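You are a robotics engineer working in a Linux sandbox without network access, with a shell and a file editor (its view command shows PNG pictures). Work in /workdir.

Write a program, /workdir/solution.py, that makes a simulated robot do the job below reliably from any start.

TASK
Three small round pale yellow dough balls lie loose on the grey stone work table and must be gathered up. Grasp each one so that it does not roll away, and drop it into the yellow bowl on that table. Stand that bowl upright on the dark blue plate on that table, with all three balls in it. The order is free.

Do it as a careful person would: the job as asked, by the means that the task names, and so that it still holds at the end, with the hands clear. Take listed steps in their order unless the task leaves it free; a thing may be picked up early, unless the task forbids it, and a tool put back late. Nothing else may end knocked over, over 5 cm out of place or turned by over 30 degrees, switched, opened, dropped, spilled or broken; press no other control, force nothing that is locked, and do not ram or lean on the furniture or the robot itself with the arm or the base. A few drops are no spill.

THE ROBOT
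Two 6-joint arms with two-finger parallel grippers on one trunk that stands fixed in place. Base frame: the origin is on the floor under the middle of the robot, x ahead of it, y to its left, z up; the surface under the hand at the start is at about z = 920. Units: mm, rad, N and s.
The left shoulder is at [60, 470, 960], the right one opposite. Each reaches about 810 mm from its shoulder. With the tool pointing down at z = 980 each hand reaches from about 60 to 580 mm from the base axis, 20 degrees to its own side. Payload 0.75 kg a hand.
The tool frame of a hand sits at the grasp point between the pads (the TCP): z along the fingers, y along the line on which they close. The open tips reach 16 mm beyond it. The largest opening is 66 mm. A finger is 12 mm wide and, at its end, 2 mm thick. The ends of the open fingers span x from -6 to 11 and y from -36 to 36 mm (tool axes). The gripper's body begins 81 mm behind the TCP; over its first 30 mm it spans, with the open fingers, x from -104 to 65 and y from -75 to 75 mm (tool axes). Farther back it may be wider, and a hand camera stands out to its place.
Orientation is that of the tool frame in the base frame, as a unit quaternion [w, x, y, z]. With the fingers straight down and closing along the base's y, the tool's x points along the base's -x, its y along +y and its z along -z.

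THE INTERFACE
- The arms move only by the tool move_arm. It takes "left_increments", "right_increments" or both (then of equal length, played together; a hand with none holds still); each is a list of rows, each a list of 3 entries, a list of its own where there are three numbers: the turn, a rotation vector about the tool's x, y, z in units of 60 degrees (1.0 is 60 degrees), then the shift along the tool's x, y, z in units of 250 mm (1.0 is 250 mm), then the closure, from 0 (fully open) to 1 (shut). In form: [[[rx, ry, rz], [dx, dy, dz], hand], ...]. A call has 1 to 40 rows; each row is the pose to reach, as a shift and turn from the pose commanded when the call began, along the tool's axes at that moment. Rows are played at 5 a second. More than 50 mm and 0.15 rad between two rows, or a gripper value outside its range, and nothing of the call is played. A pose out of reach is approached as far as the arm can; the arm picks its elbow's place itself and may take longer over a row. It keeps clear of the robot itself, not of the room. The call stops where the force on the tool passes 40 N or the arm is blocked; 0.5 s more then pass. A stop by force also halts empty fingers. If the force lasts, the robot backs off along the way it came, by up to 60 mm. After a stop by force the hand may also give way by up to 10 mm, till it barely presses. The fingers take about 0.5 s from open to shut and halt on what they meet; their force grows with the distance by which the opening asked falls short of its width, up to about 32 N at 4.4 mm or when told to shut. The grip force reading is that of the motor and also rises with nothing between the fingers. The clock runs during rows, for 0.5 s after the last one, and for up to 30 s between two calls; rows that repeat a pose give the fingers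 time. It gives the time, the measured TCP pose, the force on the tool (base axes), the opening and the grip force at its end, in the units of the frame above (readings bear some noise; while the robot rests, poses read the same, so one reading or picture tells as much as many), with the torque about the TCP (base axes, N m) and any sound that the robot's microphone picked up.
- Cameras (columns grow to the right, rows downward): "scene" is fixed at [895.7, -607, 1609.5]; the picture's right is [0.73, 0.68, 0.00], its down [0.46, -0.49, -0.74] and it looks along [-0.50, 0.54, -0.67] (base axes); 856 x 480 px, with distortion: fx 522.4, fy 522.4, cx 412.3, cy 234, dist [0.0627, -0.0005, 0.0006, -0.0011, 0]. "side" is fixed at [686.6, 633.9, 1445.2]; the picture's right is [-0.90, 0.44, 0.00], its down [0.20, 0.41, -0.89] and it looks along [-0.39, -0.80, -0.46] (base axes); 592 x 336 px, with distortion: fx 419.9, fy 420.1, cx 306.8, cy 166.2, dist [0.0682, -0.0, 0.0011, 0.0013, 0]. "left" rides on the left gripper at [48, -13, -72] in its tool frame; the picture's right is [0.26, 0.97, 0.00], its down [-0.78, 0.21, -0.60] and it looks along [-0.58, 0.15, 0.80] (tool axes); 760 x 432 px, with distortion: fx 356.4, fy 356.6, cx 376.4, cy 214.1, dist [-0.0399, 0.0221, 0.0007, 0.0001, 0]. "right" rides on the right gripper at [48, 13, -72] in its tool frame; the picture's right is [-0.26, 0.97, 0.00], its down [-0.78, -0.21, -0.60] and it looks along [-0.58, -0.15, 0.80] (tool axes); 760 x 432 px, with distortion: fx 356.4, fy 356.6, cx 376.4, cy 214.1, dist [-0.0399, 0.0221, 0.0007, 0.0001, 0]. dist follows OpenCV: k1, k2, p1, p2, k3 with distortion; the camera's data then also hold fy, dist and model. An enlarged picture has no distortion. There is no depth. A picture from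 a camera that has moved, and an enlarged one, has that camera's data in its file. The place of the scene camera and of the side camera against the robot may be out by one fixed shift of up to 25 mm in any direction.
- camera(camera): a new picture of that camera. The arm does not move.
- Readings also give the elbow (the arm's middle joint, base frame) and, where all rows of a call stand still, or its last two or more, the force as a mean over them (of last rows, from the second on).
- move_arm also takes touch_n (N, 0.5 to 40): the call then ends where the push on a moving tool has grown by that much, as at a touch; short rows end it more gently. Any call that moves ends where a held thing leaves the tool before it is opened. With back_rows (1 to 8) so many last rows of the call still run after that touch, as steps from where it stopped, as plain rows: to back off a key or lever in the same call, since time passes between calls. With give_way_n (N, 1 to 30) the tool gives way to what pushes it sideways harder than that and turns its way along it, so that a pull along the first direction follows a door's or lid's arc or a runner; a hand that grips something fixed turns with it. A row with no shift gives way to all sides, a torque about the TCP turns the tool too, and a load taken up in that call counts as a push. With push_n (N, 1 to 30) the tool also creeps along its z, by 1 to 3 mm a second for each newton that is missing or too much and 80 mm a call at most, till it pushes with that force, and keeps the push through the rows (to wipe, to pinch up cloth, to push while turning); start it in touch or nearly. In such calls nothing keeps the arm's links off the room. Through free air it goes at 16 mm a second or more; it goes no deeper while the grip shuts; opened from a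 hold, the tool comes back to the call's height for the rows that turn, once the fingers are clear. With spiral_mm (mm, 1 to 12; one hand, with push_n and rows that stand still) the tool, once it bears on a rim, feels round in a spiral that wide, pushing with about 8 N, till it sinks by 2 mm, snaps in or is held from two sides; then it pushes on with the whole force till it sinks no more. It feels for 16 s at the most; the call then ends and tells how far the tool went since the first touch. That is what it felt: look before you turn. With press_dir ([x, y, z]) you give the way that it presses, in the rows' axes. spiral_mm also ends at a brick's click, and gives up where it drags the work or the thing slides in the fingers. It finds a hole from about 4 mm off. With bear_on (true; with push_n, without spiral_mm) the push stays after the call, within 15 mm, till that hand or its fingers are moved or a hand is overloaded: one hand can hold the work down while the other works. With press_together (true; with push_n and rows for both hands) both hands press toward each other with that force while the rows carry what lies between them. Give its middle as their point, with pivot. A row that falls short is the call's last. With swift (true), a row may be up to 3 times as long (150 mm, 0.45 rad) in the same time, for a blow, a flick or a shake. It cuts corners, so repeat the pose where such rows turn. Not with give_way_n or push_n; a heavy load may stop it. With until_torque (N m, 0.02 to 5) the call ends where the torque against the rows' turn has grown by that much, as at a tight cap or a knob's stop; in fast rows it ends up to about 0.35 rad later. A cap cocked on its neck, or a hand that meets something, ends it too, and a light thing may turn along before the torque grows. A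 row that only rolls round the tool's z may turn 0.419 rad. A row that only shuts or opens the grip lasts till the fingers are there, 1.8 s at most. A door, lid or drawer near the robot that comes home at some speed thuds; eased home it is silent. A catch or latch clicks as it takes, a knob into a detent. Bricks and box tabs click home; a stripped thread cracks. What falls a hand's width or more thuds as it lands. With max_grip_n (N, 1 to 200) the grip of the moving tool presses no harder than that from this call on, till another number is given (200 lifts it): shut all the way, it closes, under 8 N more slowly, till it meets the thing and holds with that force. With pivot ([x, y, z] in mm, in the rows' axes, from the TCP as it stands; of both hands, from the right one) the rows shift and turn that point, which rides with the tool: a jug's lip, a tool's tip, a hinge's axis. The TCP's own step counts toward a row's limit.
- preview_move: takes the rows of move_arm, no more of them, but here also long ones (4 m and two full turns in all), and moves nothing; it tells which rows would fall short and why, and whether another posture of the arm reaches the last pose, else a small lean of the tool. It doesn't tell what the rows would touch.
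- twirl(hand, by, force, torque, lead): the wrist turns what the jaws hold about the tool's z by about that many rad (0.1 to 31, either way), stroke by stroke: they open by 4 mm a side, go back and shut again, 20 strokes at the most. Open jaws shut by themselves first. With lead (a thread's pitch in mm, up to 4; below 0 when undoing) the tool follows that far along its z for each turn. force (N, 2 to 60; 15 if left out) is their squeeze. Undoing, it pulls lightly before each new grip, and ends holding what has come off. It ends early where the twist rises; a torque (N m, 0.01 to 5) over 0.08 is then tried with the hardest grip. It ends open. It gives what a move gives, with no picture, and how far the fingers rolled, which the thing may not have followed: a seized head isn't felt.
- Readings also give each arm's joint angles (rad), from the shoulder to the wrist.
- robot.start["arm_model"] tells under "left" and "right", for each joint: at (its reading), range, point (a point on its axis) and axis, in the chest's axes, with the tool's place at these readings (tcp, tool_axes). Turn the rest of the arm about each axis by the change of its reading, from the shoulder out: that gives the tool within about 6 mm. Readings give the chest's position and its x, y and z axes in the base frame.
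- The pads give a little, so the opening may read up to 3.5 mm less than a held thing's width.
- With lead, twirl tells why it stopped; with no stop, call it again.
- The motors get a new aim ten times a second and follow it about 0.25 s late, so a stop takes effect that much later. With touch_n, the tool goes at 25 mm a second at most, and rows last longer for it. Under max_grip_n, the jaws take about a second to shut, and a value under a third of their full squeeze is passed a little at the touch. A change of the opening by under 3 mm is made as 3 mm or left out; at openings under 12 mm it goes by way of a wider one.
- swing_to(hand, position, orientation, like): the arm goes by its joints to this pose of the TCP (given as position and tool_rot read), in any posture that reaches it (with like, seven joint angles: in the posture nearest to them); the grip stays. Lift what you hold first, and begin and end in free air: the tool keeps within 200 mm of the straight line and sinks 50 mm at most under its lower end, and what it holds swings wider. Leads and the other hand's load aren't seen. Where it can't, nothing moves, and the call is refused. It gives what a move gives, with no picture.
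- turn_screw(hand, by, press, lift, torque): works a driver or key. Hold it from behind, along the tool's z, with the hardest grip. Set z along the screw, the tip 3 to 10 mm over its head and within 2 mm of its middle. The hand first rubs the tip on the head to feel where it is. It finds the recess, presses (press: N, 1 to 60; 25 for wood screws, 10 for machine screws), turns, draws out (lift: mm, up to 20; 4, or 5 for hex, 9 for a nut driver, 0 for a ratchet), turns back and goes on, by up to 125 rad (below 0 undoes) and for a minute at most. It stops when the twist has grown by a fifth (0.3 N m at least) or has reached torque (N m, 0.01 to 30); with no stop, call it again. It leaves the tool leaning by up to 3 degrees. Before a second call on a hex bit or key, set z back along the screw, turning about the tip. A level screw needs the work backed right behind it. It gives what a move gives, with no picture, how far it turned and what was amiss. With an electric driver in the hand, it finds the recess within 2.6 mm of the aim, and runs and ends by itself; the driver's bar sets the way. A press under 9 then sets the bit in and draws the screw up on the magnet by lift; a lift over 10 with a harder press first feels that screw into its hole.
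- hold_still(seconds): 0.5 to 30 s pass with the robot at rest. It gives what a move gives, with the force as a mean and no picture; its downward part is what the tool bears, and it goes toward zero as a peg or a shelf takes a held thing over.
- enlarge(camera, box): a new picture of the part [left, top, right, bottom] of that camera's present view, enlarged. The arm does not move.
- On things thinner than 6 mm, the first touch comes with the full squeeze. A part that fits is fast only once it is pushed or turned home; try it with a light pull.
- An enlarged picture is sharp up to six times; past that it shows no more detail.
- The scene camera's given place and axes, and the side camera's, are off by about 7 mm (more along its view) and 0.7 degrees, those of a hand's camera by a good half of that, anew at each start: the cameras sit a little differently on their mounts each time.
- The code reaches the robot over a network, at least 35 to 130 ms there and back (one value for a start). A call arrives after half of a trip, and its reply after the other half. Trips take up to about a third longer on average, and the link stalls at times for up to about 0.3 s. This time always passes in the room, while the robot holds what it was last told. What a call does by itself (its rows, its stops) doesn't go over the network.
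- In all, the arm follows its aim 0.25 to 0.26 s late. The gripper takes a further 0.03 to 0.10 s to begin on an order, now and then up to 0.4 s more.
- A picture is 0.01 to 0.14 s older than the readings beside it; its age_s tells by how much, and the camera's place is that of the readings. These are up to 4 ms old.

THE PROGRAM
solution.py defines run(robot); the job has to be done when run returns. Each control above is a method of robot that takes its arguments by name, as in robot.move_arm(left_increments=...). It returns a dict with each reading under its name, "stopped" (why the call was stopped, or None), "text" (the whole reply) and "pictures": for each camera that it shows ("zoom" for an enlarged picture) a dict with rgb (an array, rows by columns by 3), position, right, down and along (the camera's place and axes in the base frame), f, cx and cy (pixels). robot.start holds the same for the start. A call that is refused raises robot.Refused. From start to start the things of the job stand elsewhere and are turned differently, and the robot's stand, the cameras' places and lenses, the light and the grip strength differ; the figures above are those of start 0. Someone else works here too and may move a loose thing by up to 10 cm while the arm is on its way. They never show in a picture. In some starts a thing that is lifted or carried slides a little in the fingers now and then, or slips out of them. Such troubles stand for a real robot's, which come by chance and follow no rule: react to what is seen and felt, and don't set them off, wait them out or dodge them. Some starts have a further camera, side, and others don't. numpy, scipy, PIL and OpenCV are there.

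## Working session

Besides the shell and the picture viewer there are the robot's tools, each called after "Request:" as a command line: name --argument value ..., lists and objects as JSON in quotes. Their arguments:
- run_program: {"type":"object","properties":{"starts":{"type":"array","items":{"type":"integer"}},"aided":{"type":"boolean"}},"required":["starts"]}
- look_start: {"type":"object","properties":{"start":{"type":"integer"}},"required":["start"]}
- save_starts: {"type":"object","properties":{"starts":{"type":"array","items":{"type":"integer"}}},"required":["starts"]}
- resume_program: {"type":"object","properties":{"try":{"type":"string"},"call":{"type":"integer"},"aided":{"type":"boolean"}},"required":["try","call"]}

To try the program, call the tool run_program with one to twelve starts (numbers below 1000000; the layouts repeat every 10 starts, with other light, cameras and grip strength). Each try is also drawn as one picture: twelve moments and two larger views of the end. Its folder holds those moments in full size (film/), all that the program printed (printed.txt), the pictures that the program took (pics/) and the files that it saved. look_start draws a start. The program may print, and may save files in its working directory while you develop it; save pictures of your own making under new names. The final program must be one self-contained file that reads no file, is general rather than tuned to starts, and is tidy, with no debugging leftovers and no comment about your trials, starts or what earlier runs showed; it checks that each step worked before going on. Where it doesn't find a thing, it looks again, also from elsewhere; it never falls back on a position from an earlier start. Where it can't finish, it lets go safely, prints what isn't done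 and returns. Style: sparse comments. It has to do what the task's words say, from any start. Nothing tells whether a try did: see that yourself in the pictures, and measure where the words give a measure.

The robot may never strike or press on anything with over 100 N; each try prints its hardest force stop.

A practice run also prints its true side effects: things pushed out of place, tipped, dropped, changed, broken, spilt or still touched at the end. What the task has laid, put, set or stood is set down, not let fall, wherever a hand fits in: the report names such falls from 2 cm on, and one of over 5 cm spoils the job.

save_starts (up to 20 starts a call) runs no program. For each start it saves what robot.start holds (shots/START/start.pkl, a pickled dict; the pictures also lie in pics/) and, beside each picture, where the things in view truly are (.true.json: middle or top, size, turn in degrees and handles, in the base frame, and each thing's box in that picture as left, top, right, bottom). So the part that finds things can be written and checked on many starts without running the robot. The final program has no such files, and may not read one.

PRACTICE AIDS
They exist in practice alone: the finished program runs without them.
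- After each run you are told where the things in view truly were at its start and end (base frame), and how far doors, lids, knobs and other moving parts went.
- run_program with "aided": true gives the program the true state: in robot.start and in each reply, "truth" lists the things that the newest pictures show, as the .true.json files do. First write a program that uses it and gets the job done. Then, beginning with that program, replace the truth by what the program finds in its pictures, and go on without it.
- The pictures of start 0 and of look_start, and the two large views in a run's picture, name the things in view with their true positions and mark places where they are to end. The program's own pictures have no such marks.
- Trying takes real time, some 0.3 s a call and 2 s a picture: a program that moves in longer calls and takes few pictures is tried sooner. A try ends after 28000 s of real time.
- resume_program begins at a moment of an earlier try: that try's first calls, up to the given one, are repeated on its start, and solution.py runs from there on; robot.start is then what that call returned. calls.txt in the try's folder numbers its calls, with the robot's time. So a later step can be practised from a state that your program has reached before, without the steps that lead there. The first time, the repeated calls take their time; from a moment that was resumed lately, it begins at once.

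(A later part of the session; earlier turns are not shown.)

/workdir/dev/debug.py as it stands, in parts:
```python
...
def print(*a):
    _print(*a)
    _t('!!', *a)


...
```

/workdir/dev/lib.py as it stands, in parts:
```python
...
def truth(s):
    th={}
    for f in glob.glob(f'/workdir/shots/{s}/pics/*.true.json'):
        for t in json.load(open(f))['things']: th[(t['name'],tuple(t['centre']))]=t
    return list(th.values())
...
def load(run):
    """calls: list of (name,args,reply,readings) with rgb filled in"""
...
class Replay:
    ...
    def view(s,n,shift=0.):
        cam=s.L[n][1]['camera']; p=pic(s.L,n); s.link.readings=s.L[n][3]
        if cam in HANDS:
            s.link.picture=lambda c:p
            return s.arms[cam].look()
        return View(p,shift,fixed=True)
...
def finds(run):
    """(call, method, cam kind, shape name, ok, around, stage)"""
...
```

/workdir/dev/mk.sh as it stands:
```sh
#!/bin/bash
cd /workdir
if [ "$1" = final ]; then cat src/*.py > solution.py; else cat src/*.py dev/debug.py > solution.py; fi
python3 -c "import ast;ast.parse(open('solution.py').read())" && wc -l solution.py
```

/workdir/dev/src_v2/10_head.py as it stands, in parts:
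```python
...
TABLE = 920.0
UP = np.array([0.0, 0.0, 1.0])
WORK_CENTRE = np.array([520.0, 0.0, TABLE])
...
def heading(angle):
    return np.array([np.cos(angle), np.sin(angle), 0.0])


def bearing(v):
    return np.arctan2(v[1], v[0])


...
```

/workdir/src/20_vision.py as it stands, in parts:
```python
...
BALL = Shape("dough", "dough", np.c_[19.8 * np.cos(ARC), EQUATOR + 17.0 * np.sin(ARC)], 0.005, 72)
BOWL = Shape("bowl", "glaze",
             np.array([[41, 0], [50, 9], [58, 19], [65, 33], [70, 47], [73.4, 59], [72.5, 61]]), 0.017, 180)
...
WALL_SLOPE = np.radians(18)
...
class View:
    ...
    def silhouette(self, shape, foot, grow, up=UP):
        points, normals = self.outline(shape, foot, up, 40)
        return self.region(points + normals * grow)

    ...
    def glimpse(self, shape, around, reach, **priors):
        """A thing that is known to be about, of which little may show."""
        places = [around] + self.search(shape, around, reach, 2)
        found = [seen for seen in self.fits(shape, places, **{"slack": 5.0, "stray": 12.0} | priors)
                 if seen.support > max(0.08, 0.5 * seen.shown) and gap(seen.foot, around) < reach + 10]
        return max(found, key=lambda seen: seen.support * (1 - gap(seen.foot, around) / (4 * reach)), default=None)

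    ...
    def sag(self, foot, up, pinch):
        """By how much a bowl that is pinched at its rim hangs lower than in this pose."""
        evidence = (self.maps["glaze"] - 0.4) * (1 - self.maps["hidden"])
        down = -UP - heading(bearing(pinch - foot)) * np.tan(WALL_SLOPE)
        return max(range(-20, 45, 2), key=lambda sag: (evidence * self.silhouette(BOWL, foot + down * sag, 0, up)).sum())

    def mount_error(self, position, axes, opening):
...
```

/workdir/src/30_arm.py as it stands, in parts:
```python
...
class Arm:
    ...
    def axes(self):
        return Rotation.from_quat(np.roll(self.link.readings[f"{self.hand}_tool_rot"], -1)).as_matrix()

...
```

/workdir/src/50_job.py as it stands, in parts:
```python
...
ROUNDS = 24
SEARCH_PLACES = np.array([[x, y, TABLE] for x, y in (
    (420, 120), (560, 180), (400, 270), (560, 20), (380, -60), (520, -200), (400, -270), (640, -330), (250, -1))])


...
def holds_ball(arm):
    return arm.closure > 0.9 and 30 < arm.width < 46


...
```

View /workdir/dev/chk1.png

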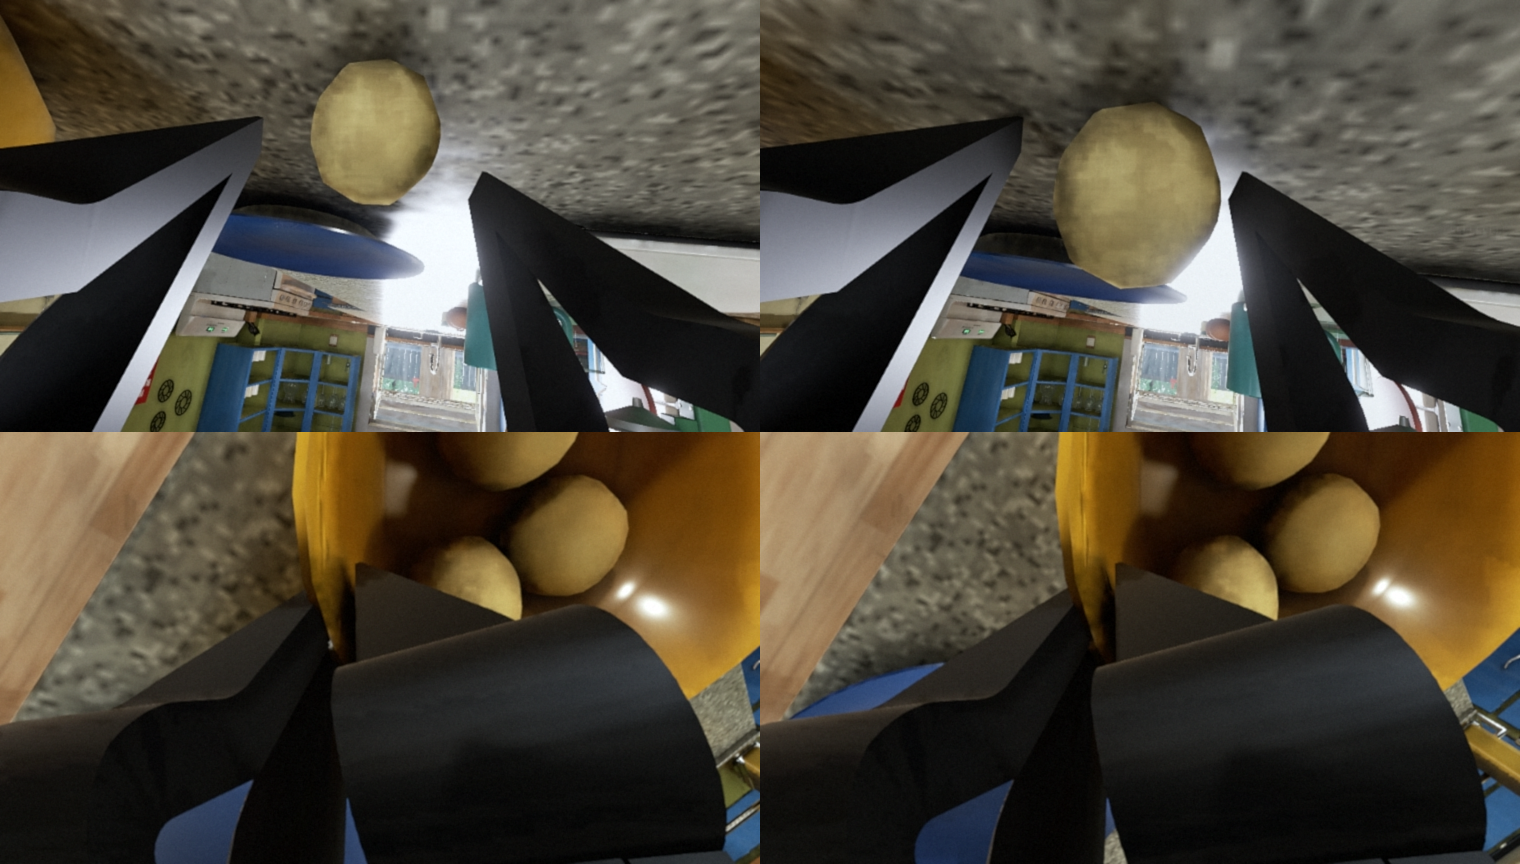

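```bash
cd /workdir && grep -l "sag" dev/*.py; cat dev/lib.py; for f in $(grep -l "\.sag(" dev/[tu]*.py); do echo "## $f"; cat $f; done | head -120
```

```text
dev/base.py
dev/debug.py
dev/faults.py
dev/t16.py
import sys,glob,pickle,json,numpy as np,cv2
np.set_printoptions(linewidth=220,suppress=True,precision=1)
src=''.join(open(f).read() for f in sorted(glob.glob('/workdir/src/*.py')))
exec(compile(src,'src','exec'))
def truth(s):
    th={}
    for f in glob.glob(f'/workdir/shots/{s}/pics/*.true.json'):
        for t in json.load(open(f))['things']: th[(t['name'],tuple(t['centre']))]=t
    return list(th.values())
def feet(T,name): return [np.array(t['centre'][:2]+[t['foot_top_z'][0]]) for t in T if name in t['name'] and 'foot_top_z' in t]
def draw(im,v,shape,s,col=(0,255,0)):
    P,_=v.outline(shape,s.foot,s.up,72); uv=np.clip(v.project(P),-3000,3000)
    cv2.polylines(im,[(uv*16).astype(np.int32)],True,col,1,cv2.LINE_AA,4)
def tile(ims,cols,out='/workdir/dev/z.png',w=None):
    w=w or ims[0].shape[1]; h=int(w*ims[0].shape[0]/ims[0].shape[1]); ims=[cv2.resize(i,(w,h),interpolation=cv2.INTER_AREA) for i in ims]
    while len(ims)%cols: ims.append(ims[0]*0)
    cv2.imwrite(out,np.vstack([np.hstack(ims[i:i+cols]) for i in range(0,len(ims),cols)]))
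import os,types
def load(run):
    """calls: list of (name,args,reply,readings) with rgb filled in"""
    log=pickle.load(open(f'/workdir/runs/{run}/log.pkl','rb'))
    files=[f for f in sorted(glob.glob(f'/workdir/runs/{run}/pics/*.png')) if not os.path.basename(f).startswith('000_')]
    out=[]; last=log[0][2]; k=0
    for c,p in last['pictures'].items():
        f=f'/workdir/runs/{run}/pics/000_{c}.png'
        if os.path.exists(f): p['rgb']=cv2.imread(f)[:,:,::-1].copy()
    for name,args,o in log:
        if 'left_position' in o: last=o
        if name in('camera','enlarge'):
            for c,p in o['pictures'].items(): p['rgb']=cv2.imread(files[k])[:,:,::-1].copy(); p['file']=files[k]; k+=1
        out.append((name,args,o,last))
    return out
def pic(L,n): return list(L[n][2]['pictures'].values())[0]
def bgr(p): return p['rgb'][:,:,::-1].copy()
class Replay:
    def __init__(s,L):
        s.L=L; s.link=Link(types.SimpleNamespace(start=L[0][2])); s.arms={h:Arm(s.link,h) for h in HANDS}
    def view(s,n,shift=0.):
        cam=s.L[n][1]['camera']; p=pic(s.L,n); s.link.readings=s.L[n][3]
        if cam in HANDS:
            s.link.picture=lambda c:p
            return s.arms[cam].look()
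        return View(p,shift,fixed=True)
def label(im,t): cv2.putText(im,str(t),(5,25),0,0.8,(255,255,255),2); return im
import re
SH={'ball':BALL,'bowl':BOWL,'plate':PLATE}
def trace(run):
    f=f'/workdir/runs/{run}/trace.txt'
    return open(f if os.path.exists(f) else f'/workdir/runs/{run}/printed.txt').read().split('\n')
def finds(run):
    """(call, method, cam kind, shape name, ok, around, stage)"""
    n=0; stage=''; out=[]; pics={}
    for l in trace(run):
        m=re.match(r"\s+#(\d+) camera {'camera': '(\w+)'",l)
        if m: pics['scene' if m[2]=='scene' else 'hand']=int(m[1])
        if l.startswith('=='): stage=l.split()[1]
        m=re.match(r"\s+(find|glimpse) (hand|scene) (\w+) (None near )?\[([^\]]*)\](?: d \[([^\]]*)\])?",l)
        if m:
            p=np.array(m[5].split(),float)
            out.append((pics[m[2]],m[1],m[2],m[3],not m[4],p if m[4] else p-np.array(m[6].split(),float),stage))
    return out
def masked(rp,n,stage):
    v=rp.view(n); a=rp.arms[rp.L[n][1]['camera']]
    if 30<a.width<46 and stage=='drop_ball': v=v.without(v.silhouette(BALL,a.position+a.axes@HOLD-UP*EQUATOR,8))
    return v
def dataset(*names):
    return [d for n in names for d in pickle.load(open(f'/workdir/dev/{n}.pkl','rb'))]
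_ARMS={}
def dview(d):
    p=dict(d['pic'],rgb=cv2.imread(d['pic']['file'])[:,:,::-1].copy())
    if d['cam']=='scene': return View(p,0.,fixed=True),None
    if d['run'] not in _ARMS: _ARMS[d['run']]=Replay(load(d['run'])[:1])
    rp=_ARMS[d['run']]; a=rp.arms[d['cam']]; a.mount=d['mount']; rp.link.readings=d['read']; rp.link.picture=lambda c:p
    return a.look(),a
def dimg(d): return cv2.imread(d['pic']['file'])
def nballs(d):
    b=feet(d['truth'],'bowl')
    return sum(gap(f,b[0])<65 and f[2]<b[0][2]+45 for f in feet(d['truth'],'ball')) if b else None
```

```bash
cd /workdir && cat dev/t16.py; cat dev/mkset.py
```

```text
from lib import *
def sag(self, foot, pinch):
    evidence = (self.maps["glaze"] - 0.4) * (1 - self.maps["hidden"])
    down = -UP - heading(bearing(pinch - foot)) * np.tan(WALL_SLOPE)
    return max(range(-16, 45, 2), key=lambda drop: (evidence * self.silhouette(BOWL, foot + down * drop, 0)).sum())
ims=[]
for run in sorted(os.listdir('../runs')):
    if not re.match(sys.argv[1],run): continue
    L=load(run); rp=Replay(L); ref=None
    for n,(name,args,o,last) in enumerate(L):
        if name!='camera' or args['camera']=='scene': continue
        h=args['camera']; w=last[h+'_width']; T=o['truth']; b=[t for t in T if 'bowl' in t['name']]
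        if w>35 or not b: continue
        b=b[0]; v=rp.view(n); a=rp.arms[h]
        if w>12:
            s=v.glimpse(BOWL,feet(T,'bowl')[0],30)
            if s: ref=((s.foot-a.position)@a.axes,UP@a.axes,s.foot+UP*30.5-np.array(b['centre']),sag(v,s.foot,a.position))
            continue
        if ref is None: continue
        foot,up=a.position+a.axes@ref[0],a.axes@ref[1]
        c=np.array(b['centre'])+ref[2]
        print(run,n,'true tilt',b['tilt'],'true drop of centre %.0f'%-(c-foot-up*30.5)[2],'sag',sag(v,foot,a.position),'ref',ref[3])
from lib import *
# collect all hand/scene finds with truth into one list
out=[]
for run in sorted(os.listdir('../runs')):
    if not re.match(sys.argv[1],run): continue
    L=load(run); rp=Replay(L); seen=set()
    stage={}
    st=''
    for l in trace(run):
        if l.startswith('=='): st=l.split()[1]
        m=re.match(r"\s+#(\d+) camera",l)
        if m: stage[int(m[1])]=st
    for n,(name,args,o,last) in enumerate(L):
        if name!='camera' or not o.get('truth'): continue
        h=args['camera']; T=o['truth']
        things=tuple(sorted(tuple(np.round(np.array(t['centre'])/10)) for t in T if any(k in t['name'] for k in ('ball','bowl','plate'))))
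        key=(h,stage[n],things)+(tuple(np.round(np.array(last[h+'_position'])/15)) if h!='scene' else ())
        if key in seen: continue
        seen.add(key)
        p={k:v for k,v in pic(L,n).items() if k!='rgb'}
        d=dict(run=run,n=n,cam=h,stage=stage[n],pic=p,truth=T,read={k:v for k,v in last.items() if k not in('pictures','truth','text')})
        if h!='scene':
            rp.view(n); d['mount']=rp.arms[h].mount
        out.append(d)
pickle.dump(out,open(sys.argv[2],'wb')); print(len(out))
import collections; print(collections.Counter((d['cam']=='scene',d['stage']) for d in out))
```

```bash
cd /workdir/dev && cat > u9.py <<'E'
from lib import *
from multiprocessing import Pool
def sag(self, ev, foot, up, pinch):
    evidence = ev(self.maps) * (1 - self.maps["hidden"])
    down = -UP - heading(bearing(pinch - foot)) * np.tan(WALL_SLOPE)
    return max(range(-30, 45, 2), key=lambda drop: (evidence * self.silhouette(BOWL, foot + down * drop, 0, up)).sum())
EV={'glaze':lambda m:m['glaze']-0.4,'g.7':lambda m:m['glaze']-0.7,'mix':lambda m:(m['glaze']+m['bowl'])/2-0.5,'mix.4':lambda m:(m['glaze']+m['bowl'])/2-0.4,'bowl':lambda m:m['bowl']-0.3}
def one(run):
    L=load(run); rp=Replay(L); ref=None; out=[]
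    F={f[0]:f for f in finds(run) if f[2]=='hand' and f[3]=='bowl' and f[6]=='pick_bowl'}
    last_foot=None
    for n,(name,args,o,last) in enumerate(L):
        if name!='camera' or args['camera']=='scene': continue
        h=args['camera']; w=last[h+'_width']; T=o.get('truth') or []; b=[t for t in T if 'bowl' in t['name']]
        if w>35 or not b: ref=None; continue
        b=b[0]; v=rp.view(n); a=rp.arms[h]
        if w>12:
            ref=None
            if n in F:
                s=v.glimpse(BOWL,F[n][5],25)
                last_foot=s.foot if s else None
            continue
        if last_foot is None or w<1: continue
        if ref is None:
            ref=((last_foot-a.position)@a.axes,UP@a.axes,last_foot+UP*30.5-np.array(b['centre']),[sag(v,e,last_foot,UP,a.position) for e in EV.values()])
            continue
        foot,up=a.position+a.axes@ref[0],a.axes@ref[1]
        c=np.array(b['centre'])+ref[2]
        out.append((run,n,-(c-foot-up*30.5)[2],ref[3],[sag(v,e,foot,up,a.position) for e in EV.values()]))
    return out
runs=[r for r in sorted(os.listdir('../runs')) if re.match('0(09|1[0-3])_',r)]
with Pool(4) as p: R=[x for o in p.map(one,runs) for x in o]
pickle.dump(R,open('u9.pkl','wb'))
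t=np.array([r[2] for r in R]); D=np.array([np.array(r[4])-r[3] for r in R]); F=np.array([r[3] for r in R])
for k,name in enumerate(EV):
    A=np.c_[D[:,k],np.ones(len(t))]; c=np.linalg.lstsq(A,t,rcond=None)[0]
    print(name,'fit',np.round(c,2),'res sd %.1f max %.1f'%((t-A@c).std(),np.abs(t-A@c).max()),'firm range',F[:,k].min(),F[:,k].max(),'sd %.1f'%F[:,k].std())
for r,d in zip(R,D):
    if r[2]>9 or np.abs(d).max()>7: print(r[0],r[1],'true %.0f'%r[2],r[3],d)
E
nproc; time python3 u9.py
```

```text
2
glaze fit [0.4 1. ] res sd 2.6 max 12.3 firm range -30 14 sd 7.1
g.7 fit [0.1 1.6] res sd 3.2 max 17.4 firm range -12 44 sd 12.9
mix fit [0.4 0.8] res sd 2.6 max 12.0 firm range -16 14 sd 6.4
mix.4 fit [0.6 0.5] res sd 2.1 max 9.5 firm range -30 14 sd 6.9
bowl fit [0.6 0.4] res sd 2.1 max 9.2 firm range -30 14 sd 6.4
009_start10 100 true 6 [-8, 22, -8, -8, -8] [ 8 -2 18  8  8]
009_start11 110 true 0 [8, 30, 14, 8, -6] [-10 -14  -2  -2   4]
009_start11 113 true 2 [8, 30, 14, 8, -6] [  0 -14  -2   0   6]
009_start13 110 true 2 [-8, -6, -6, -8, -8] [-12  -8  -6  -8  -2]
010_start23 97 true 3 [-8, 32, -8, -8, -8] [  2 -36   2   2   2]
010_start23 100 true 2 [-8, 32, -8, -8, -8] [-14 -36   2   2   2]
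010_start26 140 true -0 [2, 20, 2, 2, 2] [ 2  0 10  4  2]
010_start29 98 true 20 [-2, 8, 0, 0, -2] [18  8 16 16 18]
011_start30 127 true -3 [-16, -12, -14, -14, -16] [-14  -2  -2 -16 -14]
011_start30 130 true -3 [-16, -12, -14, -14, -16] [ -2  -2  -2  -4 -12]
011_start31 129 true 3 [-6, -6, -6, -6, -6] [ 4 14  4  4  4]
011_start32 129 true -0 [-6, 44, -6, -6, -6] [  0 -48   0   0   0]
011_start33 107 true 5 [-8, -8, -8, -8, -8] [6 8 6 6 6]
011_start33 132 true 15 [0, 0, 0, 0, 0] [16 18 16 16 16]
011_start33 159 true 5 [0, 2, 2, 0, 0] [8 8 6 8 8]
011_start33 162 true 5 [0, 2, 2, 0, 0] [8 8 6 8 8]
011_start34 159 true 14 [-4, -4, -4, -4, -4] [12 12 12 12 12]
011_start35 103 true 7 [-2, -2, -2, -2, -2] [6 8 8 8 8]
011_start36 105 true -0 [-16, -8, -8, -8, -8] [8 0 0 0 0]
011_start36 108 true 7 [-16, -8, -8, -8, -8] [16 10 10 10 10]
012_start101 106 true 0 [-2, 16, 12, -2, -4] [  0   0 -14   0   2]
012_start104 131 true 1 [-2, 8, 4, -2, -4] [2 8 0 2 4]
012_start107 135 true 3 [-6, -6, -6, -6, -6] [6 8 8 6 8]
012_start108 130 true 4 [-30, -2, -12, -30, -30] [  0 -18 -18   0   0]
013_start102 147 true -1 [-6, 44, -6, -6, -6] [  0 -50   0   0   0]
013_start111 135 true 2 [-16, 22, -6, -6, -12] [12 -2  4  2  8]
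013_start111 165 true 3 [-2, -2, -2, -2, -2] [ 6  8 10  8 18]
013_start114 104 true 10 [14, 16, 14, 14, 14] [18 16 18 18 18]
013_start116 194 true 1 [0, 0, 0, 0, 0] [-26   2   2   2   2]
013_start119 78 true -0 [-4, -2, -2, -2, -2] [ -8 -10  -2  -8  -2]
real	0m47.682s
user	1m25.755s
sys	0m4.436s
```

```bash
cd /workdir && cat dev/ed.py dev/mkf.sh && cp -r src dev/src_v3 && python3 - <<'E'
import re
def sub(f,a,b):
    s=open(f).read(); assert s.count(a)==1,(f,a,s.count(a)); open(f,'w').write(s.replace(a,b))
sub('src/20_vision.py','''        evidence = (self.maps["glaze"] - 0.4) * (1 - self.maps["hidden"])
''','''        evidence = (self.maps["glaze"] + self.maps["bowl"] - 0.8) * (1 - self.maps["hidden"])
''')
sub('src/20_vision.py','''        return max(range(-20, 45, 2), key=lambda sag: (evidence * self.silhouette(BOWL, foot + down * sag, 0, up)).sum())
''','''        return max(range(-12, 45, 2),
                   key=lambda sag: (evidence * self.silhouette(BOWL, foot + down * sag, 0, up)).sum())
''')
sub('src/50_job.py','''    return arm.closure > 0.9 and 30 < arm.width < 46
''','''    return arm.closure > 0.9 and BALL.height - 7 < arm.width < 2 * BALL.radius + 6
''')
sub('src/50_job.py','''SEARCH_PLACES = np.array([[x, y, TABLE] for x, y in (
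    (420, 120), (560, 180), (400, 270), (560, 20), (380, -60), (520, -200), (400, -270), (640, -330), (250, -1))])
''','''SEARCH_PLACES = WORK_CENTRE + [[x, y, 0] for y in (100, 280, -100, -280) for x in (-110, 70, -260)]
''')
E
cd dev && python3 - <<'E'
from lib import *
print(BALL.height, BALL.radius, SEARCH_PLACES)
for s in range(10):
    T=truth(s)
    print(s,[(t['name'][:14],t['centre'],t.get('foot_top_z')) for t in T if not any(k in t['name'] for k in ('ball','bowl','plate'))][:9])
E
```

```text
def sub(p, *pairs):
    p='/workdir/'+p; s=open(p).read()
    for a,b in pairs:
        assert s.count(a)==1,(p,a,s.count(a))
        s=s.replace(a,b)
    open(p,'w').write(s)
def between(p,a,b,new):
    p='/workdir/'+p; s=open(p).read(); i=s.index(a); j=s.index(b,i) if b else len(s)
    open(p,'w').write(s[:i]+new+s[j:])
#!/bin/bash
cd /workdir
cat src/*.py dev/debug.py dev/faults.py > solution.py; echo "FAULTS = $1" >> solution.py
python3 -c "import ast;ast.parse(open('solution.py').read())" && wc -l solution.py
31.0 19.798215581563078 [[ 410.  100.  920.]
 [ 590.  100.  920.]
 [ 260.  100.  920.]
 [ 410.  280.  920.]
 [ 590.  280.  920.]
 [ 260.  280.  920.]
 [ 410. -100.  920.]
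 [ 590. -100.  920.]
 [ 260. -100.  920.]
 [ 410. -280.  920.]
 [ 590. -280.  920.]
 [ 260. -280.  920.]]
0 [('kitchen scale ', [689.0, -139.0, 939.0], None)]
1 [('pasta roller c', [665.0, 309.0, 972.0], None)]
2 []
3 [('pasta roller c', [630.0, 344.0, 972.0], None)]
4 []
5 []
6 []
7 [('pasta roller c', [630.0, 344.0, 972.0], None)]
8 [('front pasta ro', [435.0, 305.0, 1032.0], None), ('pasta roller c', [302.0, 338.0, 972.0], None), ('back pasta rol', [435.0, 338.0, 1032.0], None), ('pasta thicknes', [536.0, 335.0, 1030.0], None), ('kitchen scale', [630.0, 125.0, 929.0], [920.0, 938.0])]
9 []
```

View /workdir/start0/pics/000_scene.png

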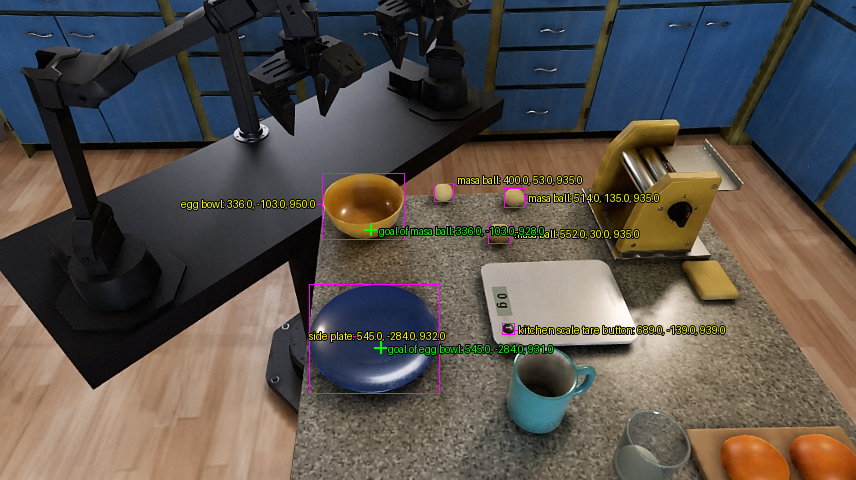

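```bash
cd /workdir && sed -i 's/for y in (100, 280, -100, -280) for x in (-110, 70, -260)\]/for x in (-110, 70, -260) for y in (100, 280, -100, -280)]/' src/50_job.py && grep -n SEARCH_PLACES src/50_job.py && dev/mkf.sh "{0:'blind_balls', 8:'blind_balls', 4:'blind_dishes', 9:'blind_dishes', 6:'ball_mid', 1:'ball_mid'}"
```

```text
6:SEARCH_PLACES = WORK_CENTRE + [[x, y, 0] for x in (-110, 70, -260) for y in (100, 280, -100, -280)]
150:        for place in SEARCH_PLACES:
1439 solution.py
```

Request:
run_program --starts '[100,108,104,109,116,111]' --aided true

```text
start 100: the program ran to its end; ended at 181 s after 124 calls; force stops 0; side effects: none; picture: runs/014_start100/film.png
truly, at the start (base frame, mm): masa ball middle [514.0, 135.0, 935.0], turned -22.0 degrees; egg bowl middle [336.0, -103.0, 950.0], turned -135.0 degrees; masa ball middle [400.0, 53.0, 935.0], turned -40.0 degrees; masa ball middle [552.0, 30.0, 935.0], turned 136.0 degrees; side plate middle [545.0, -284.0, 932.0], turned 161.0 degrees
truly, at the end (base frame, mm): masa ball middle [533.0, -281.0, 952.0], turned 163.0 degrees; egg bowl middle [557.0, -290.0, 959.0], turned 179.0 degrees; masa ball middle [543.0, -320.0, 950.0], turned -116.0 degrees; masa ball middle [574.0, -296.0, 949.0], turned 96.0 degrees; side plate middle [545.0, -284.0, 932.0], turned 161.0 degrees; pasta roller crank middle [630.0, 344.0, 972.0], turned to 0.0 degrees (shut 0.0, open 360.0)
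truly, parts that move: pasta roller crank turns from 0 (shut) to 360 (open) degrees: 0 at the start, 0 to 0 on the way, 0 at the end; kitchen scale tare button slides from 0 (shut) to 2 (open) mm: -0 at the start, -0 to -0 on the way, -0 at the end; front pasta roll turns from 0 (shut) to 360 (open) degrees: 0 at the start, 0 to 0 on the way, 0 at the end; pasta thickness dial turns from 0 (shut) to 180 (open) degrees: -0 at the start, -0 to -0 on the way, -0 at the end; back pasta roll turns from 0 (shut) to 360 (open) degrees: 0 at the start, 0 to 0 on the way, 0 at the end

start 108: the program ran to its end; ended at 207 s after 143 calls; force stops 0; side effects: none; picture: runs/014_start108/film.png
truly, at the start (base frame, mm): masa ball middle [383.0, 114.0, 935.0], turned 126.0 degrees; egg bowl middle [381.0, -162.0, 950.0], turned -90.0 degrees; masa ball middle [352.0, 47.0, 935.0], turned 3.0 degrees; masa ball middle [472.0, 6.0, 935.0], turned 115.0 degrees; side plate middle [709.0, -138.0, 932.0], turned -77.0 degrees; back pasta roll middle [435.0, 338.0, 1032.0], turned to 0.0 degrees (shut 0.0, open 360.0); pasta roller crank middle [302.0, 338.0, 972.0], turned to 0.0 degrees (shut 0.0, open 360.0); front pasta roll middle [435.0, 305.0, 1032.0], turned to 0.0 degrees (shut 0.0, open 360.0); pasta thickness dial middle [536.0, 335.0, 1030.0], turned to -0.0 degrees (shut 0.0, open 180.0); pasta dough middle [590.0, 395.0, 928.0], turned 0.0 degrees
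truly, at the end (base frame, mm): masa ball middle [686.0, -122.0, 953.0], turned 51.0 degrees; egg bowl middle [711.0, -147.0, 959.0], turned -109.0 degrees; masa ball middle [686.0, -165.0, 949.0], turned -31.0 degrees; masa ball middle [732.0, -149.0, 949.0], turned 66.0 degrees; side plate middle [709.0, -138.0, 932.0], turned -77.0 degrees; pasta roller crank middle [302.0, 338.0, 972.0], turned to 0.0 degrees (shut 0.0, open 360.0); back pasta roll middle [435.0, 338.0, 1032.0], turned to 0.0 degrees (shut 0.0, open 360.0); front pasta roll middle [435.0, 305.0, 1032.0], turned to 0.0 degrees (shut 0.0, open 360.0); pasta thickness dial middle [536.0, 335.0, 1030.0], turned to -0.0 degrees (shut 0.0, open 180.0)
truly, parts that move: back pasta roll turns from 0 (shut) to 360 (open) degrees: 0 at the start, 0 to 0 on the way, 0 at the end; pasta roller crank turns from 0 (shut) to 360 (open) degrees: 0 at the start, 0 to 0 on the way, 0 at the end; front pasta roll turns from 0 (shut) to 360 (open) degrees: 0 at the start, 0 to 0 on the way, 0 at the end; pasta thickness dial turns from 0 (shut) to 180 (open) degrees: -0 at the start, -0 to -0 on the way, -0 at the end; kitchen scale tare button slides from 0 (shut) to 2 (open) mm: -0 at the start, -0 to -0 on the way, -0 at the end
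Looking again: a ball was lost from sight.

start 104: the program ran to its end; ended at 323 s after 213 calls; force stops 0; side effects: none; picture: runs/014_start104/film.png
truly, at the start (base frame, mm): masa ball middle [565.0, -5.0, 935.0], turned 126.0 degrees; egg bowl middle [416.0, -139.0, 950.0], turned 54.0 degrees; masa ball middle [477.0, -23.0, 935.0], turned 119.0 degrees; masa ball middle [623.0, -60.0, 935.0], turned 31.0 degrees; side plate middle [586.0, -308.0, 932.0], turned 165.0 degrees
truly, at the end (base frame, mm): masa ball middle [565.0, -314.0, 950.0], turned 80.0 degrees; egg bowl middle [591.0, -326.0, 961.0], turned 23.0 degrees; masa ball middle [579.0, -357.0, 954.0], turned -57.0 degrees; masa ball middle [606.0, -319.0, 952.0], turned -12.0 degrees; side plate middle [586.0, -308.0, 932.0], turned 165.0 degrees
truly, parts that move: front pasta roll turns from 0 (shut) to 360 (open) degrees: 0 at the start, 0 to 0 on the way, 0 at the end; pasta roller crank turns from 0 (shut) to 360 (open) degrees: 0 at the start, 0 to 0 on the way, 0 at the end; kitchen scale tare button slides from 0 (shut) to 2 (open) mm: -0 at the start, -0 to -0 on the way, -0 at the end; pasta thickness dial turns from 0 (shut) to 180 (open) degrees: -0 at the start, -0 to -0 on the way, -0 at the end; back pasta roll turns from 0 (shut) to 360 (open) degrees: 0 at the start, 0 to 0 on the way, 0 at the end
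Looking again: a ball is not where it was seen.
Looking again: a ball was lost from sight.
Looking again: no ball can be grasped.
Looking again: no ball can be grasped.

start 109: the program ran to its end; ended at 197 s after 139 calls; force stops 0; side effects: none; picture: runs/014_start109/film.png
truly, at the start (base frame, mm): masa ball middle [612.0, 263.0, 935.0], turned -112.0 degrees; egg bowl middle [364.0, 53.0, 950.0], turned -133.0 degrees; masa ball middle [438.0, 148.0, 935.0], turned 20.0 degrees; masa ball middle [532.0, 248.0, 935.0], turned 26.0 degrees; side plate middle [544.0, -103.0, 932.0], turned 36.0 degrees
truly, at the end (base frame, mm): masa ball middle [553.0, -124.0, 949.0], turned 168.0 degrees; egg bowl middle [553.0, -109.0, 959.0], turned -174.0 degrees; masa ball middle [520.0, -96.0, 952.0], turned -140.0 degrees; masa ball middle [559.0, -84.0, 949.0], turned -28.0 degrees; side plate middle [544.0, -103.0, 932.0], turned 35.0 degrees
truly, parts that move: pasta roller crank turns from 0 (shut) to 360 (open) degrees: 0 at the start, 0 to 0 on the way, 0 at the end; front pasta roll turns from 0 (shut) to 360 (open) degrees: 0 at the start, 0 to 0 on the way, 0 at the end; back pasta roll turns from 0 (shut) to 360 (open) degrees: 0 at the start, 0 to 0 on the way, 0 at the end; kitchen scale tare button slides from 0 (shut) to 2 (open) mm: -0 at the start, -0 to -0 on the way, -0 at the end; pasta thickness dial turns from 0 (shut) to 180 (open) degrees: -0 at the start, -0 to -0 on the way, -0 at the end
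Looking again: a ball was lost from sight.

start 116: the program ran to its end; ended at 234 s after 152 calls; force stops 0; side effects: none; picture: runs/014_start116/film.png
truly, at the start (base frame, mm): masa ball middle [472.0, 99.0, 935.0], turned -40.0 degrees; egg bowl middle [356.0, -60.0, 950.0], turned -35.0 degrees; masa ball middle [521.0, 152.0, 935.0], turned -60.0 degrees; masa ball middle [586.0, 115.0, 935.0], turned 105.0 degrees; side plate middle [562.0, -180.0, 932.0], turned -70.0 degrees
truly, at the end (base frame, mm): masa ball middle [554.0, -198.0, 949.0], turned -133.0 degrees; egg bowl middle [553.0, -179.0, 959.0], turned -60.0 degrees; masa ball middle [520.0, -184.0, 954.0], turned -142.0 degrees; masa ball middle [552.0, -148.0, 949.0], turned 20.0 degrees; side plate middle [562.0, -180.0, 932.0], turned -70.0 degrees
truly, parts that move: pasta roller crank turns from 0 (shut) to 360 (open) degrees: 0 at the start, 0 to 0 on the way, 0 at the end; front pasta roll turns from 0 (shut) to 360 (open) degrees: 0 at the start, 0 to 0 on the way, 0 at the end; back pasta roll turns from 0 (shut) to 360 (open) degrees: 0 at the start, 0 to 0 on the way, 0 at the end; pasta thickness dial turns from 0 (shut) to 180 (open) degrees: -0 at the start, -0 to -0 on the way, -0 at the end; kitchen scale tare button slides from 0 (shut) to 2 (open) mm: -0 at the start, -0 to -0 on the way, -0 at the end
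FAULT ball_mid
Looking again: injected drop.

start 111: the program ran to its end; ended at 212 s after 149 calls; force stops 0; side effects: none; picture: runs/014_start111/film.png
truly, at the start (base frame, mm): masa ball middle [559.0, 72.0, 935.0], turned 27.0 degrees; egg bowl middle [371.0, -138.0, 950.0], turned -135.0 degrees; masa ball middle [409.0, -18.0, 935.0], turned -125.0 degrees; masa ball middle [554.0, -28.0, 935.0], turned 90.0 degrees; side plate middle [528.0, -277.0, 932.0], turned 153.0 degrees; pasta roller crank middle [665.0, 309.0, 972.0], turned to 0.0 degrees (shut 0.0, open 360.0)
truly, at the end (base frame, mm): masa ball middle [501.0, -263.0, 952.0], turned 144.0 degrees; egg bowl middle [530.0, -280.0, 959.0], turned -149.0 degrees; masa ball middle [546.0, -264.0, 949.0], turned -140.0 degrees; masa ball middle [529.0, -300.0, 949.0], turned 76.0 degrees; side plate middle [528.0, -277.0, 932.0], turned 153.0 degrees; pasta roller crank middle [665.0, 309.0, 972.0], turned to 0.0 degrees (shut 0.0, open 360.0)
truly, parts that move: pasta roller crank turns from 0 (shut) to 360 (open) degrees: 0 at the start, 0 to 0 on the way, 0 at the end; kitchen scale tare button slides from 0 (shut) to 2 (open) mm: -0 at the start, -0 to -0 on the way, -0 at the end; front pasta roll turns from 0 (shut) to 360 (open) degrees: 0 at the start, 0 to 0 on the way, 0 at the end; back pasta roll turns from 0 (shut) to 360 (open) degrees: 0 at the start, 0 to 0 on the way, 0 at the end; pasta thickness dial turns from 0 (shut) to 180 (open) degrees: -0 at the start, -0 to -0 on the way, -0 at the end
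FAULT ball_mid
Looking again: injected drop.
```

```bash
cd /workdir && grep -n -B4 '!!' runs/014_start104/trace.txt | cut -c1-200; tail -45 runs/014_start104/trace.txt | cut -c1-200; tail -32 runs/014_start100/trace.txt | cut -c1-200
```

```text
88-== pick_ball after #43 t=62 right [ 459.  -190.8  920. ]
89-   #44 right go [ 377.  -248.2 1150. ] miss [-0.8  2.4 -2.2] 0.5deg tilt 10 w 65.8 F [11.2  9.6  9.3]
90-      #45 camera {'camera': 'right'}
91-      find hand ball None near [ 459.  -190.8  920. ]
92:!! Looking again: a ball is not where it was seen.
--
117-      find hand ball [481.6 -14.8 937.6] d [13.9  8.4 17.6] q 0.93 sup 0.93 lean 1 err [ 4.6  8.2 17.6]
118-   #57 left go [ 474.1   28.6 1001.5] miss [-0.   0.4  1.5] 0.2deg tilt 44 w 60.0 F [-17.8  14.1  -4.5]
119-      #58 camera {'camera': 'left'}
120-      find hand ball None near [481.6 -14.8 937.6]
121:!! Looking again: a ball was lost from sight.
--
186-      find scene bowl None near [ 428.8 -117.6  920. ]
187-      find scene plate None near [ 594.8 -283.1  920. ]
188-      loose [ 513.1 -115.2] q0.46 inside [12. 16.] shift [20.3 19.8  0. ]
189-      loose [ 513.1 -115.2] q0.46 inside [14. 18.] [-22.   0.] shift [20.3 19.8  0. ]
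190:!! Looking again: no ball can be grasped.
--
230-      loose inside [14. 18.] [-22.   0.] shift [20.3 19.8  0. ]
231-   #118 right go [ 495.9 -313.7 1150. ] miss [-1.1  2.5 -2.6] 0.5deg tilt 10 w 65.8 F [21.6  8.2 12.5]
232-      #119 camera {'camera': 'right'}
233-      loose [ 505.6 -105.5] q0.67 inside [14. 18.] [-22.   0.] shift [20.3 19.8  0. ]
234:!! Looking again: no ball can be grasped.
      #191 camera {'camera': 'right'}
      find hand ball [ 505.8 -110.2  922.5] d [ 1.6 -0.  -0.9] q 0.88 sup 0.81 lean 1 err [-1.2 -0.2  2.5]
   #192 right go [ 501.2 -113.7  967.6] miss [-1.   1.7  0.8] 0.3deg tilt 16 w 60.0 F [4.7 3.8 7. ]
      #193 camera {'camera': 'right'}
      find hand ball [ 506.5 -111.   922.3] d [ 0.8 -0.8 -0.3] q 0.98 sup 0.92 lean 1 err [-0.5 -1.   2.3]
   #194 right go [ 507.4 -110.4  943.3] miss [-0.8  0.4  0.2] 0.3deg tilt 16 w 60.0 F [4.1 3.5 7.8]
      #195 camera {'camera': 'right'}
      find hand ball [ 507.2 -111.6  921.9] d [ 0.6 -0.5 -0.4] q 1.00 sup 0.89 lean 1 err [ 0.2 -1.6  1.9]
   #197 right opening (0,) {'force': 4.0} -> 37.6 grip 4.1
== drop_ball after #197 t=298 right
   #198 right go [ 501.3 -114.4 1020. ] miss [ 1.8 -0.6 -1.4] 0.3deg tilt 16 w 37.4 F [-22.1 -17.2  -9.4]
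      #199 camera {'camera': 'scene'}
      find scene bowl None near [ 589.4 -332.   920. ]
      find scene plate None near [ 582.6 -314.3  920. ]
      loose [ 449.  -215.3] q0.50 inside [22.  8.] [-24.  16.] shift [29.1 36.2 24.3]
   #200 right go [ 529.9 -326.  1043. ] miss [-1.3  1.8 -1.7] 0.1deg tilt 10 w 37.4 F [23.3  9.3  7.1]
      #201 camera {'camera': 'right'}
      glimpse hand bowl [ 589.2 -324.2  932.3] d [-0.2  7.8  1.3] q 0.88 sup 0.43 lean 2 err [-1.8  1.8  6.3]
   #202 right go [ 569.1 -329.1 1023. ] miss [-0.9 -0.7 -0.5] 0.1deg tilt 10 w 37.4 F [-23.6  -7.2  -9.6]
      #203 camera {'camera': 'scene'}
      find scene bowl None near [ 589.4 -332.   920. ]
      find scene plate None near [ 582.6 -314.3  920. ]
      loose inside [22.  8.] [-24.  16.] shift [29.1 36.2 24.3]
   #204 right go [ 571.6 -329.8  995.3] miss [ 0.6 -0.   1. ] 0.3deg tilt 10 w 37.4 F [3.4 2.1 7. ]
   #205 right opening (50.0,) {} -> 49.4 grip 0.1
== let_go after #205 t=310
   #207 right opening (66.0,) {} -> 65.5 grip 0.0
== survey after #207 t=312
   #208 right go [ 310. -470. 1160.] miss [-1.8  0.1  2.6] 0.6deg tilt 10 w 65.5 F [11.6  0.2  8.9]
      #209 camera {'camera': 'scene'}
      find scene bowl None near [ 589.4 -332.   920. ]
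      find scene plate None near [ 582.6 -314.3  920. ]
      loose inside [22.  8.] [-24.  16.] shift [29.1 36.2 24.3]
   #210 right go [ 492.6 -357.2 1150. ] miss [ 0.8 -2.2 -3.8] 0.4deg tilt 10 w 65.5 F [-20.9  -6.  -15.6]
      #211 camera {'camera': 'right'}
      find hand bowl [ 587.6 -321.9  935.4] d [-1.8 10.1  4.4] q 0.93 sup 0.80 lean 2 err [-3.4  4.1  9.4]
      #212 camera {'camera': 'scene'}
      find scene bowl None near [ 589.4 -332.   920. ]
      find scene plate None near [ 582.6 -314.3  920. ]
      loose inside [22.  8.] [-24.  16.] shift [29.1 36.2 24.3]
      glimpse hand plate [ 582.9 -314.   921.9] d [-6.5 18.   1.9] q 0.76 sup 0.31 lean 0 err [-3.1 -6.   1.9]
      loose inside [20.  8.] [-26.  16.] [ -6. -26.] shift [29.1 36.2 24.3]
== let_go after #212 t=319
   #213 right go [ 310. -470. 1160.] miss [-1.5  0.9  1.6] 0.4deg tilt 10 w 65.5 F [10.9  1.7  7.1]
calls 213 clock 323 cpu 35
   #108 right go [ 333.2 -174.9 1007.2] miss [ 0.2 -0.1 -2.3] 0.5deg tilt 18 w 3.0 F [ 2.3  2.3 -9.9]
      #109 camera {'camera': 'right'}
      sag 1.5 firm -6 pose [ 337.7 -107.9  955.8] err [-9.3 -0.9 -0.2] [([347.0, -107.0, 992.0], 4)]
      #110 camera {'camera': 'scene'}
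      glimpse scene plate [ 551.7 -281.4  920. ] d [-0.4 -0.3  0. ] q 0.76 sup 0.74 lean 2 err [6.7 2.6 0. ]
   #111 right go [ 512.5 -336.4 1018.7] miss [-0.9  0.5 -0.1] 0.2deg tilt 18 w 3.0 F [-20.5  -3.8 -11.8]
      #112 camera {'camera': 'right'}
      sag 1.5 firm -6 pose [ 550.9 -280.8  970.1] err [-9.1  5.2  0.1] [([560.0, -286.0, 1006.0], 5)]
      glimpse hand plate [ 544.1 -290.1  919.5] d [-7.6 -8.7 -0.5] q 0.00 sup 0.18 lean 0 err [-0.9 -6.1 -0.5]
== set_down after #112 t=162   
   #113 right go [ 507.2 -342.5  993.7] miss [-0.1  0.  -0.6] 0.4deg tilt 18 w 3.0 F [20.   4.   1.1]
== let_go after #115 t=166
   #116 right opening (30.0,) {} -> 30.0 grip 0.0
   #118 right opening (66.0,) {} -> 65.9 grip 0.0
== survey after #118 t=171
   #119 right go [ 310.  -469.9 1160. ] miss [-2.3 -0.2  2.2] 0.9deg tilt 10 w 65.9 F [11.3  2.   9.4]
      #120 camera {'camera': 'scene'}
      find scene bowl [ 557.4 -309.2  920. ] d [ 11.  -21.7   0. ] q 1.00 sup 0.82 lean 2 err [  0.4 -19.2  -8. ]
      find scene plate None near [ 546.4 -287.5  920. ]
      loose inside [12. 12.] [ 12. -22.] [-38.  -4.] shift [16.8 26.1 13.8]
   #121 right go [ 468.6 -326.6 1150. ] miss [ 1.3  1.3 -3.9] 0.4deg tilt 10 w 65.9 F [-18.6  -8.3 -15.2]
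      #122 camera {'camera': 'right'}
      find hand bowl [ 561.3 -304.3  929.4] d [ -1.7 -10.8  -1.6] q 1.00 sup 0.91 lean 2 err [  4.3 -14.3   1.4]
      #123 camera {'camera': 'scene'}
      find scene bowl [ 557.6 -309.1  920. ] d [ -5.4 -15.6   0. ] q 1.00 sup 0.82 lean 2 err [  0.6 -19.1  -8. ]
      find scene plate None near [ 546.4 -287.5  920. ]
      loose inside [12. 12.] [ 12. -22.] [-38.  -4.] shift [16.8 26.1 13.8]
      glimpse hand plate [ 549.7 -288.4  921.1] d [-13.5   5.    1.1] q 0.71 sup 0.28 lean 0 err [ 4.7 -4.4  1.1]
      loose inside [22. -6.] [-18.  12.] [-12. -26.] shift [16.8 26.1 13.8]
== let_go after #123 t=177
   #124 right go [ 310.  -469.9 1160. ] miss [-1.1 -0.5  3.5] 0.4deg tilt 10 w 65.9 F [11.7  1.2  9. ]
calls 124 clock 181 cpu 16
```

```bash
cd /workdir && dev/mk.sh final && python3 - <<'E'
import ast,re,collections
s=open('solution.py').read(); t=ast.parse(s)
loads=collections.Counter(n.id for n in ast.walk(t) if isinstance(n,ast.Name) and isinstance(n.ctx,ast.Load))
attrs=collections.Counter(n.attr for n in ast.walk(t) if isinstance(n,ast.Attribute) and isinstance(n.ctx,ast.Load))
for n in ast.walk(t):
    if isinstance(n,(ast.FunctionDef,ast.ClassDef)) and not loads[n.name] and not attrs[n.name] and not n.name.startswith('__'): print('unused def',n.name)
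    if isinstance(n,(ast.Import,ast.ImportFrom)):
        for a in n.names:
            if not loads[a.asname or a.name]: print('unused import',a.name)
    if isinstance(n,ast.Attribute) and isinstance(n.ctx,ast.Store) and not attrs[n.attr]: print('unused attr',n.attr)
    if isinstance(n,ast.FunctionDef):
        l={m.id for m in ast.walk(n) if isinstance(m,ast.Name) and isinstance(m.ctx,ast.Load)}
        for m in ast.walk(n):
            if isinstance(m,ast.Name) and isinstance(m.ctx,ast.Store) and m.id not in l and m.id!='_': print('unused local',n.name,m.id)
        for a in n.args.args:
            if a.arg not in l and a.arg!='self': print('unused arg',n.name,a.arg)
for n in t.body:
    if isinstance(n,ast.Assign):
        for g in n.targets:
            if not loads[g.id]: print('unused const',g.id)
for k in re.findall(r'^\s+"(\w+)": ',s,re.M): print(k,s.count(f'"{k}"'),end='; ')
print(); print([i+1 for i,l in enumerate(s.split('\n')) if len(l)>120], re.findall(r'truth|open\(|pickle',s))
E
grep -n "#" solution.py
```

```text
1249 solution.py
light 7; gold 4; red 1; dough 3; bowl 5; glaze 4; plate 5; stone 3; hidden 5; flat 2; 
[] []
66:# ---------------------------------------------------------------- seeing
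276:            # Glossy walls lose their colour when seen edge-on, so rims count for more.
315:                # From afar the known height of the table tells the distance better than the size does.
424:# ---------------------------------------------------------------- moving
610:                # Near full stretch the joints' friction alone can read as a push.
670:# ---------------------------------------------------------------- planning
830:# ---------------------------------------------------------------- the job
1045:            # From close by, the hand's shadow or the bowl's rim may blur the outline of a ball that is still there.
1069:            # Between the things there is table under the ball, not the table's edge.
```

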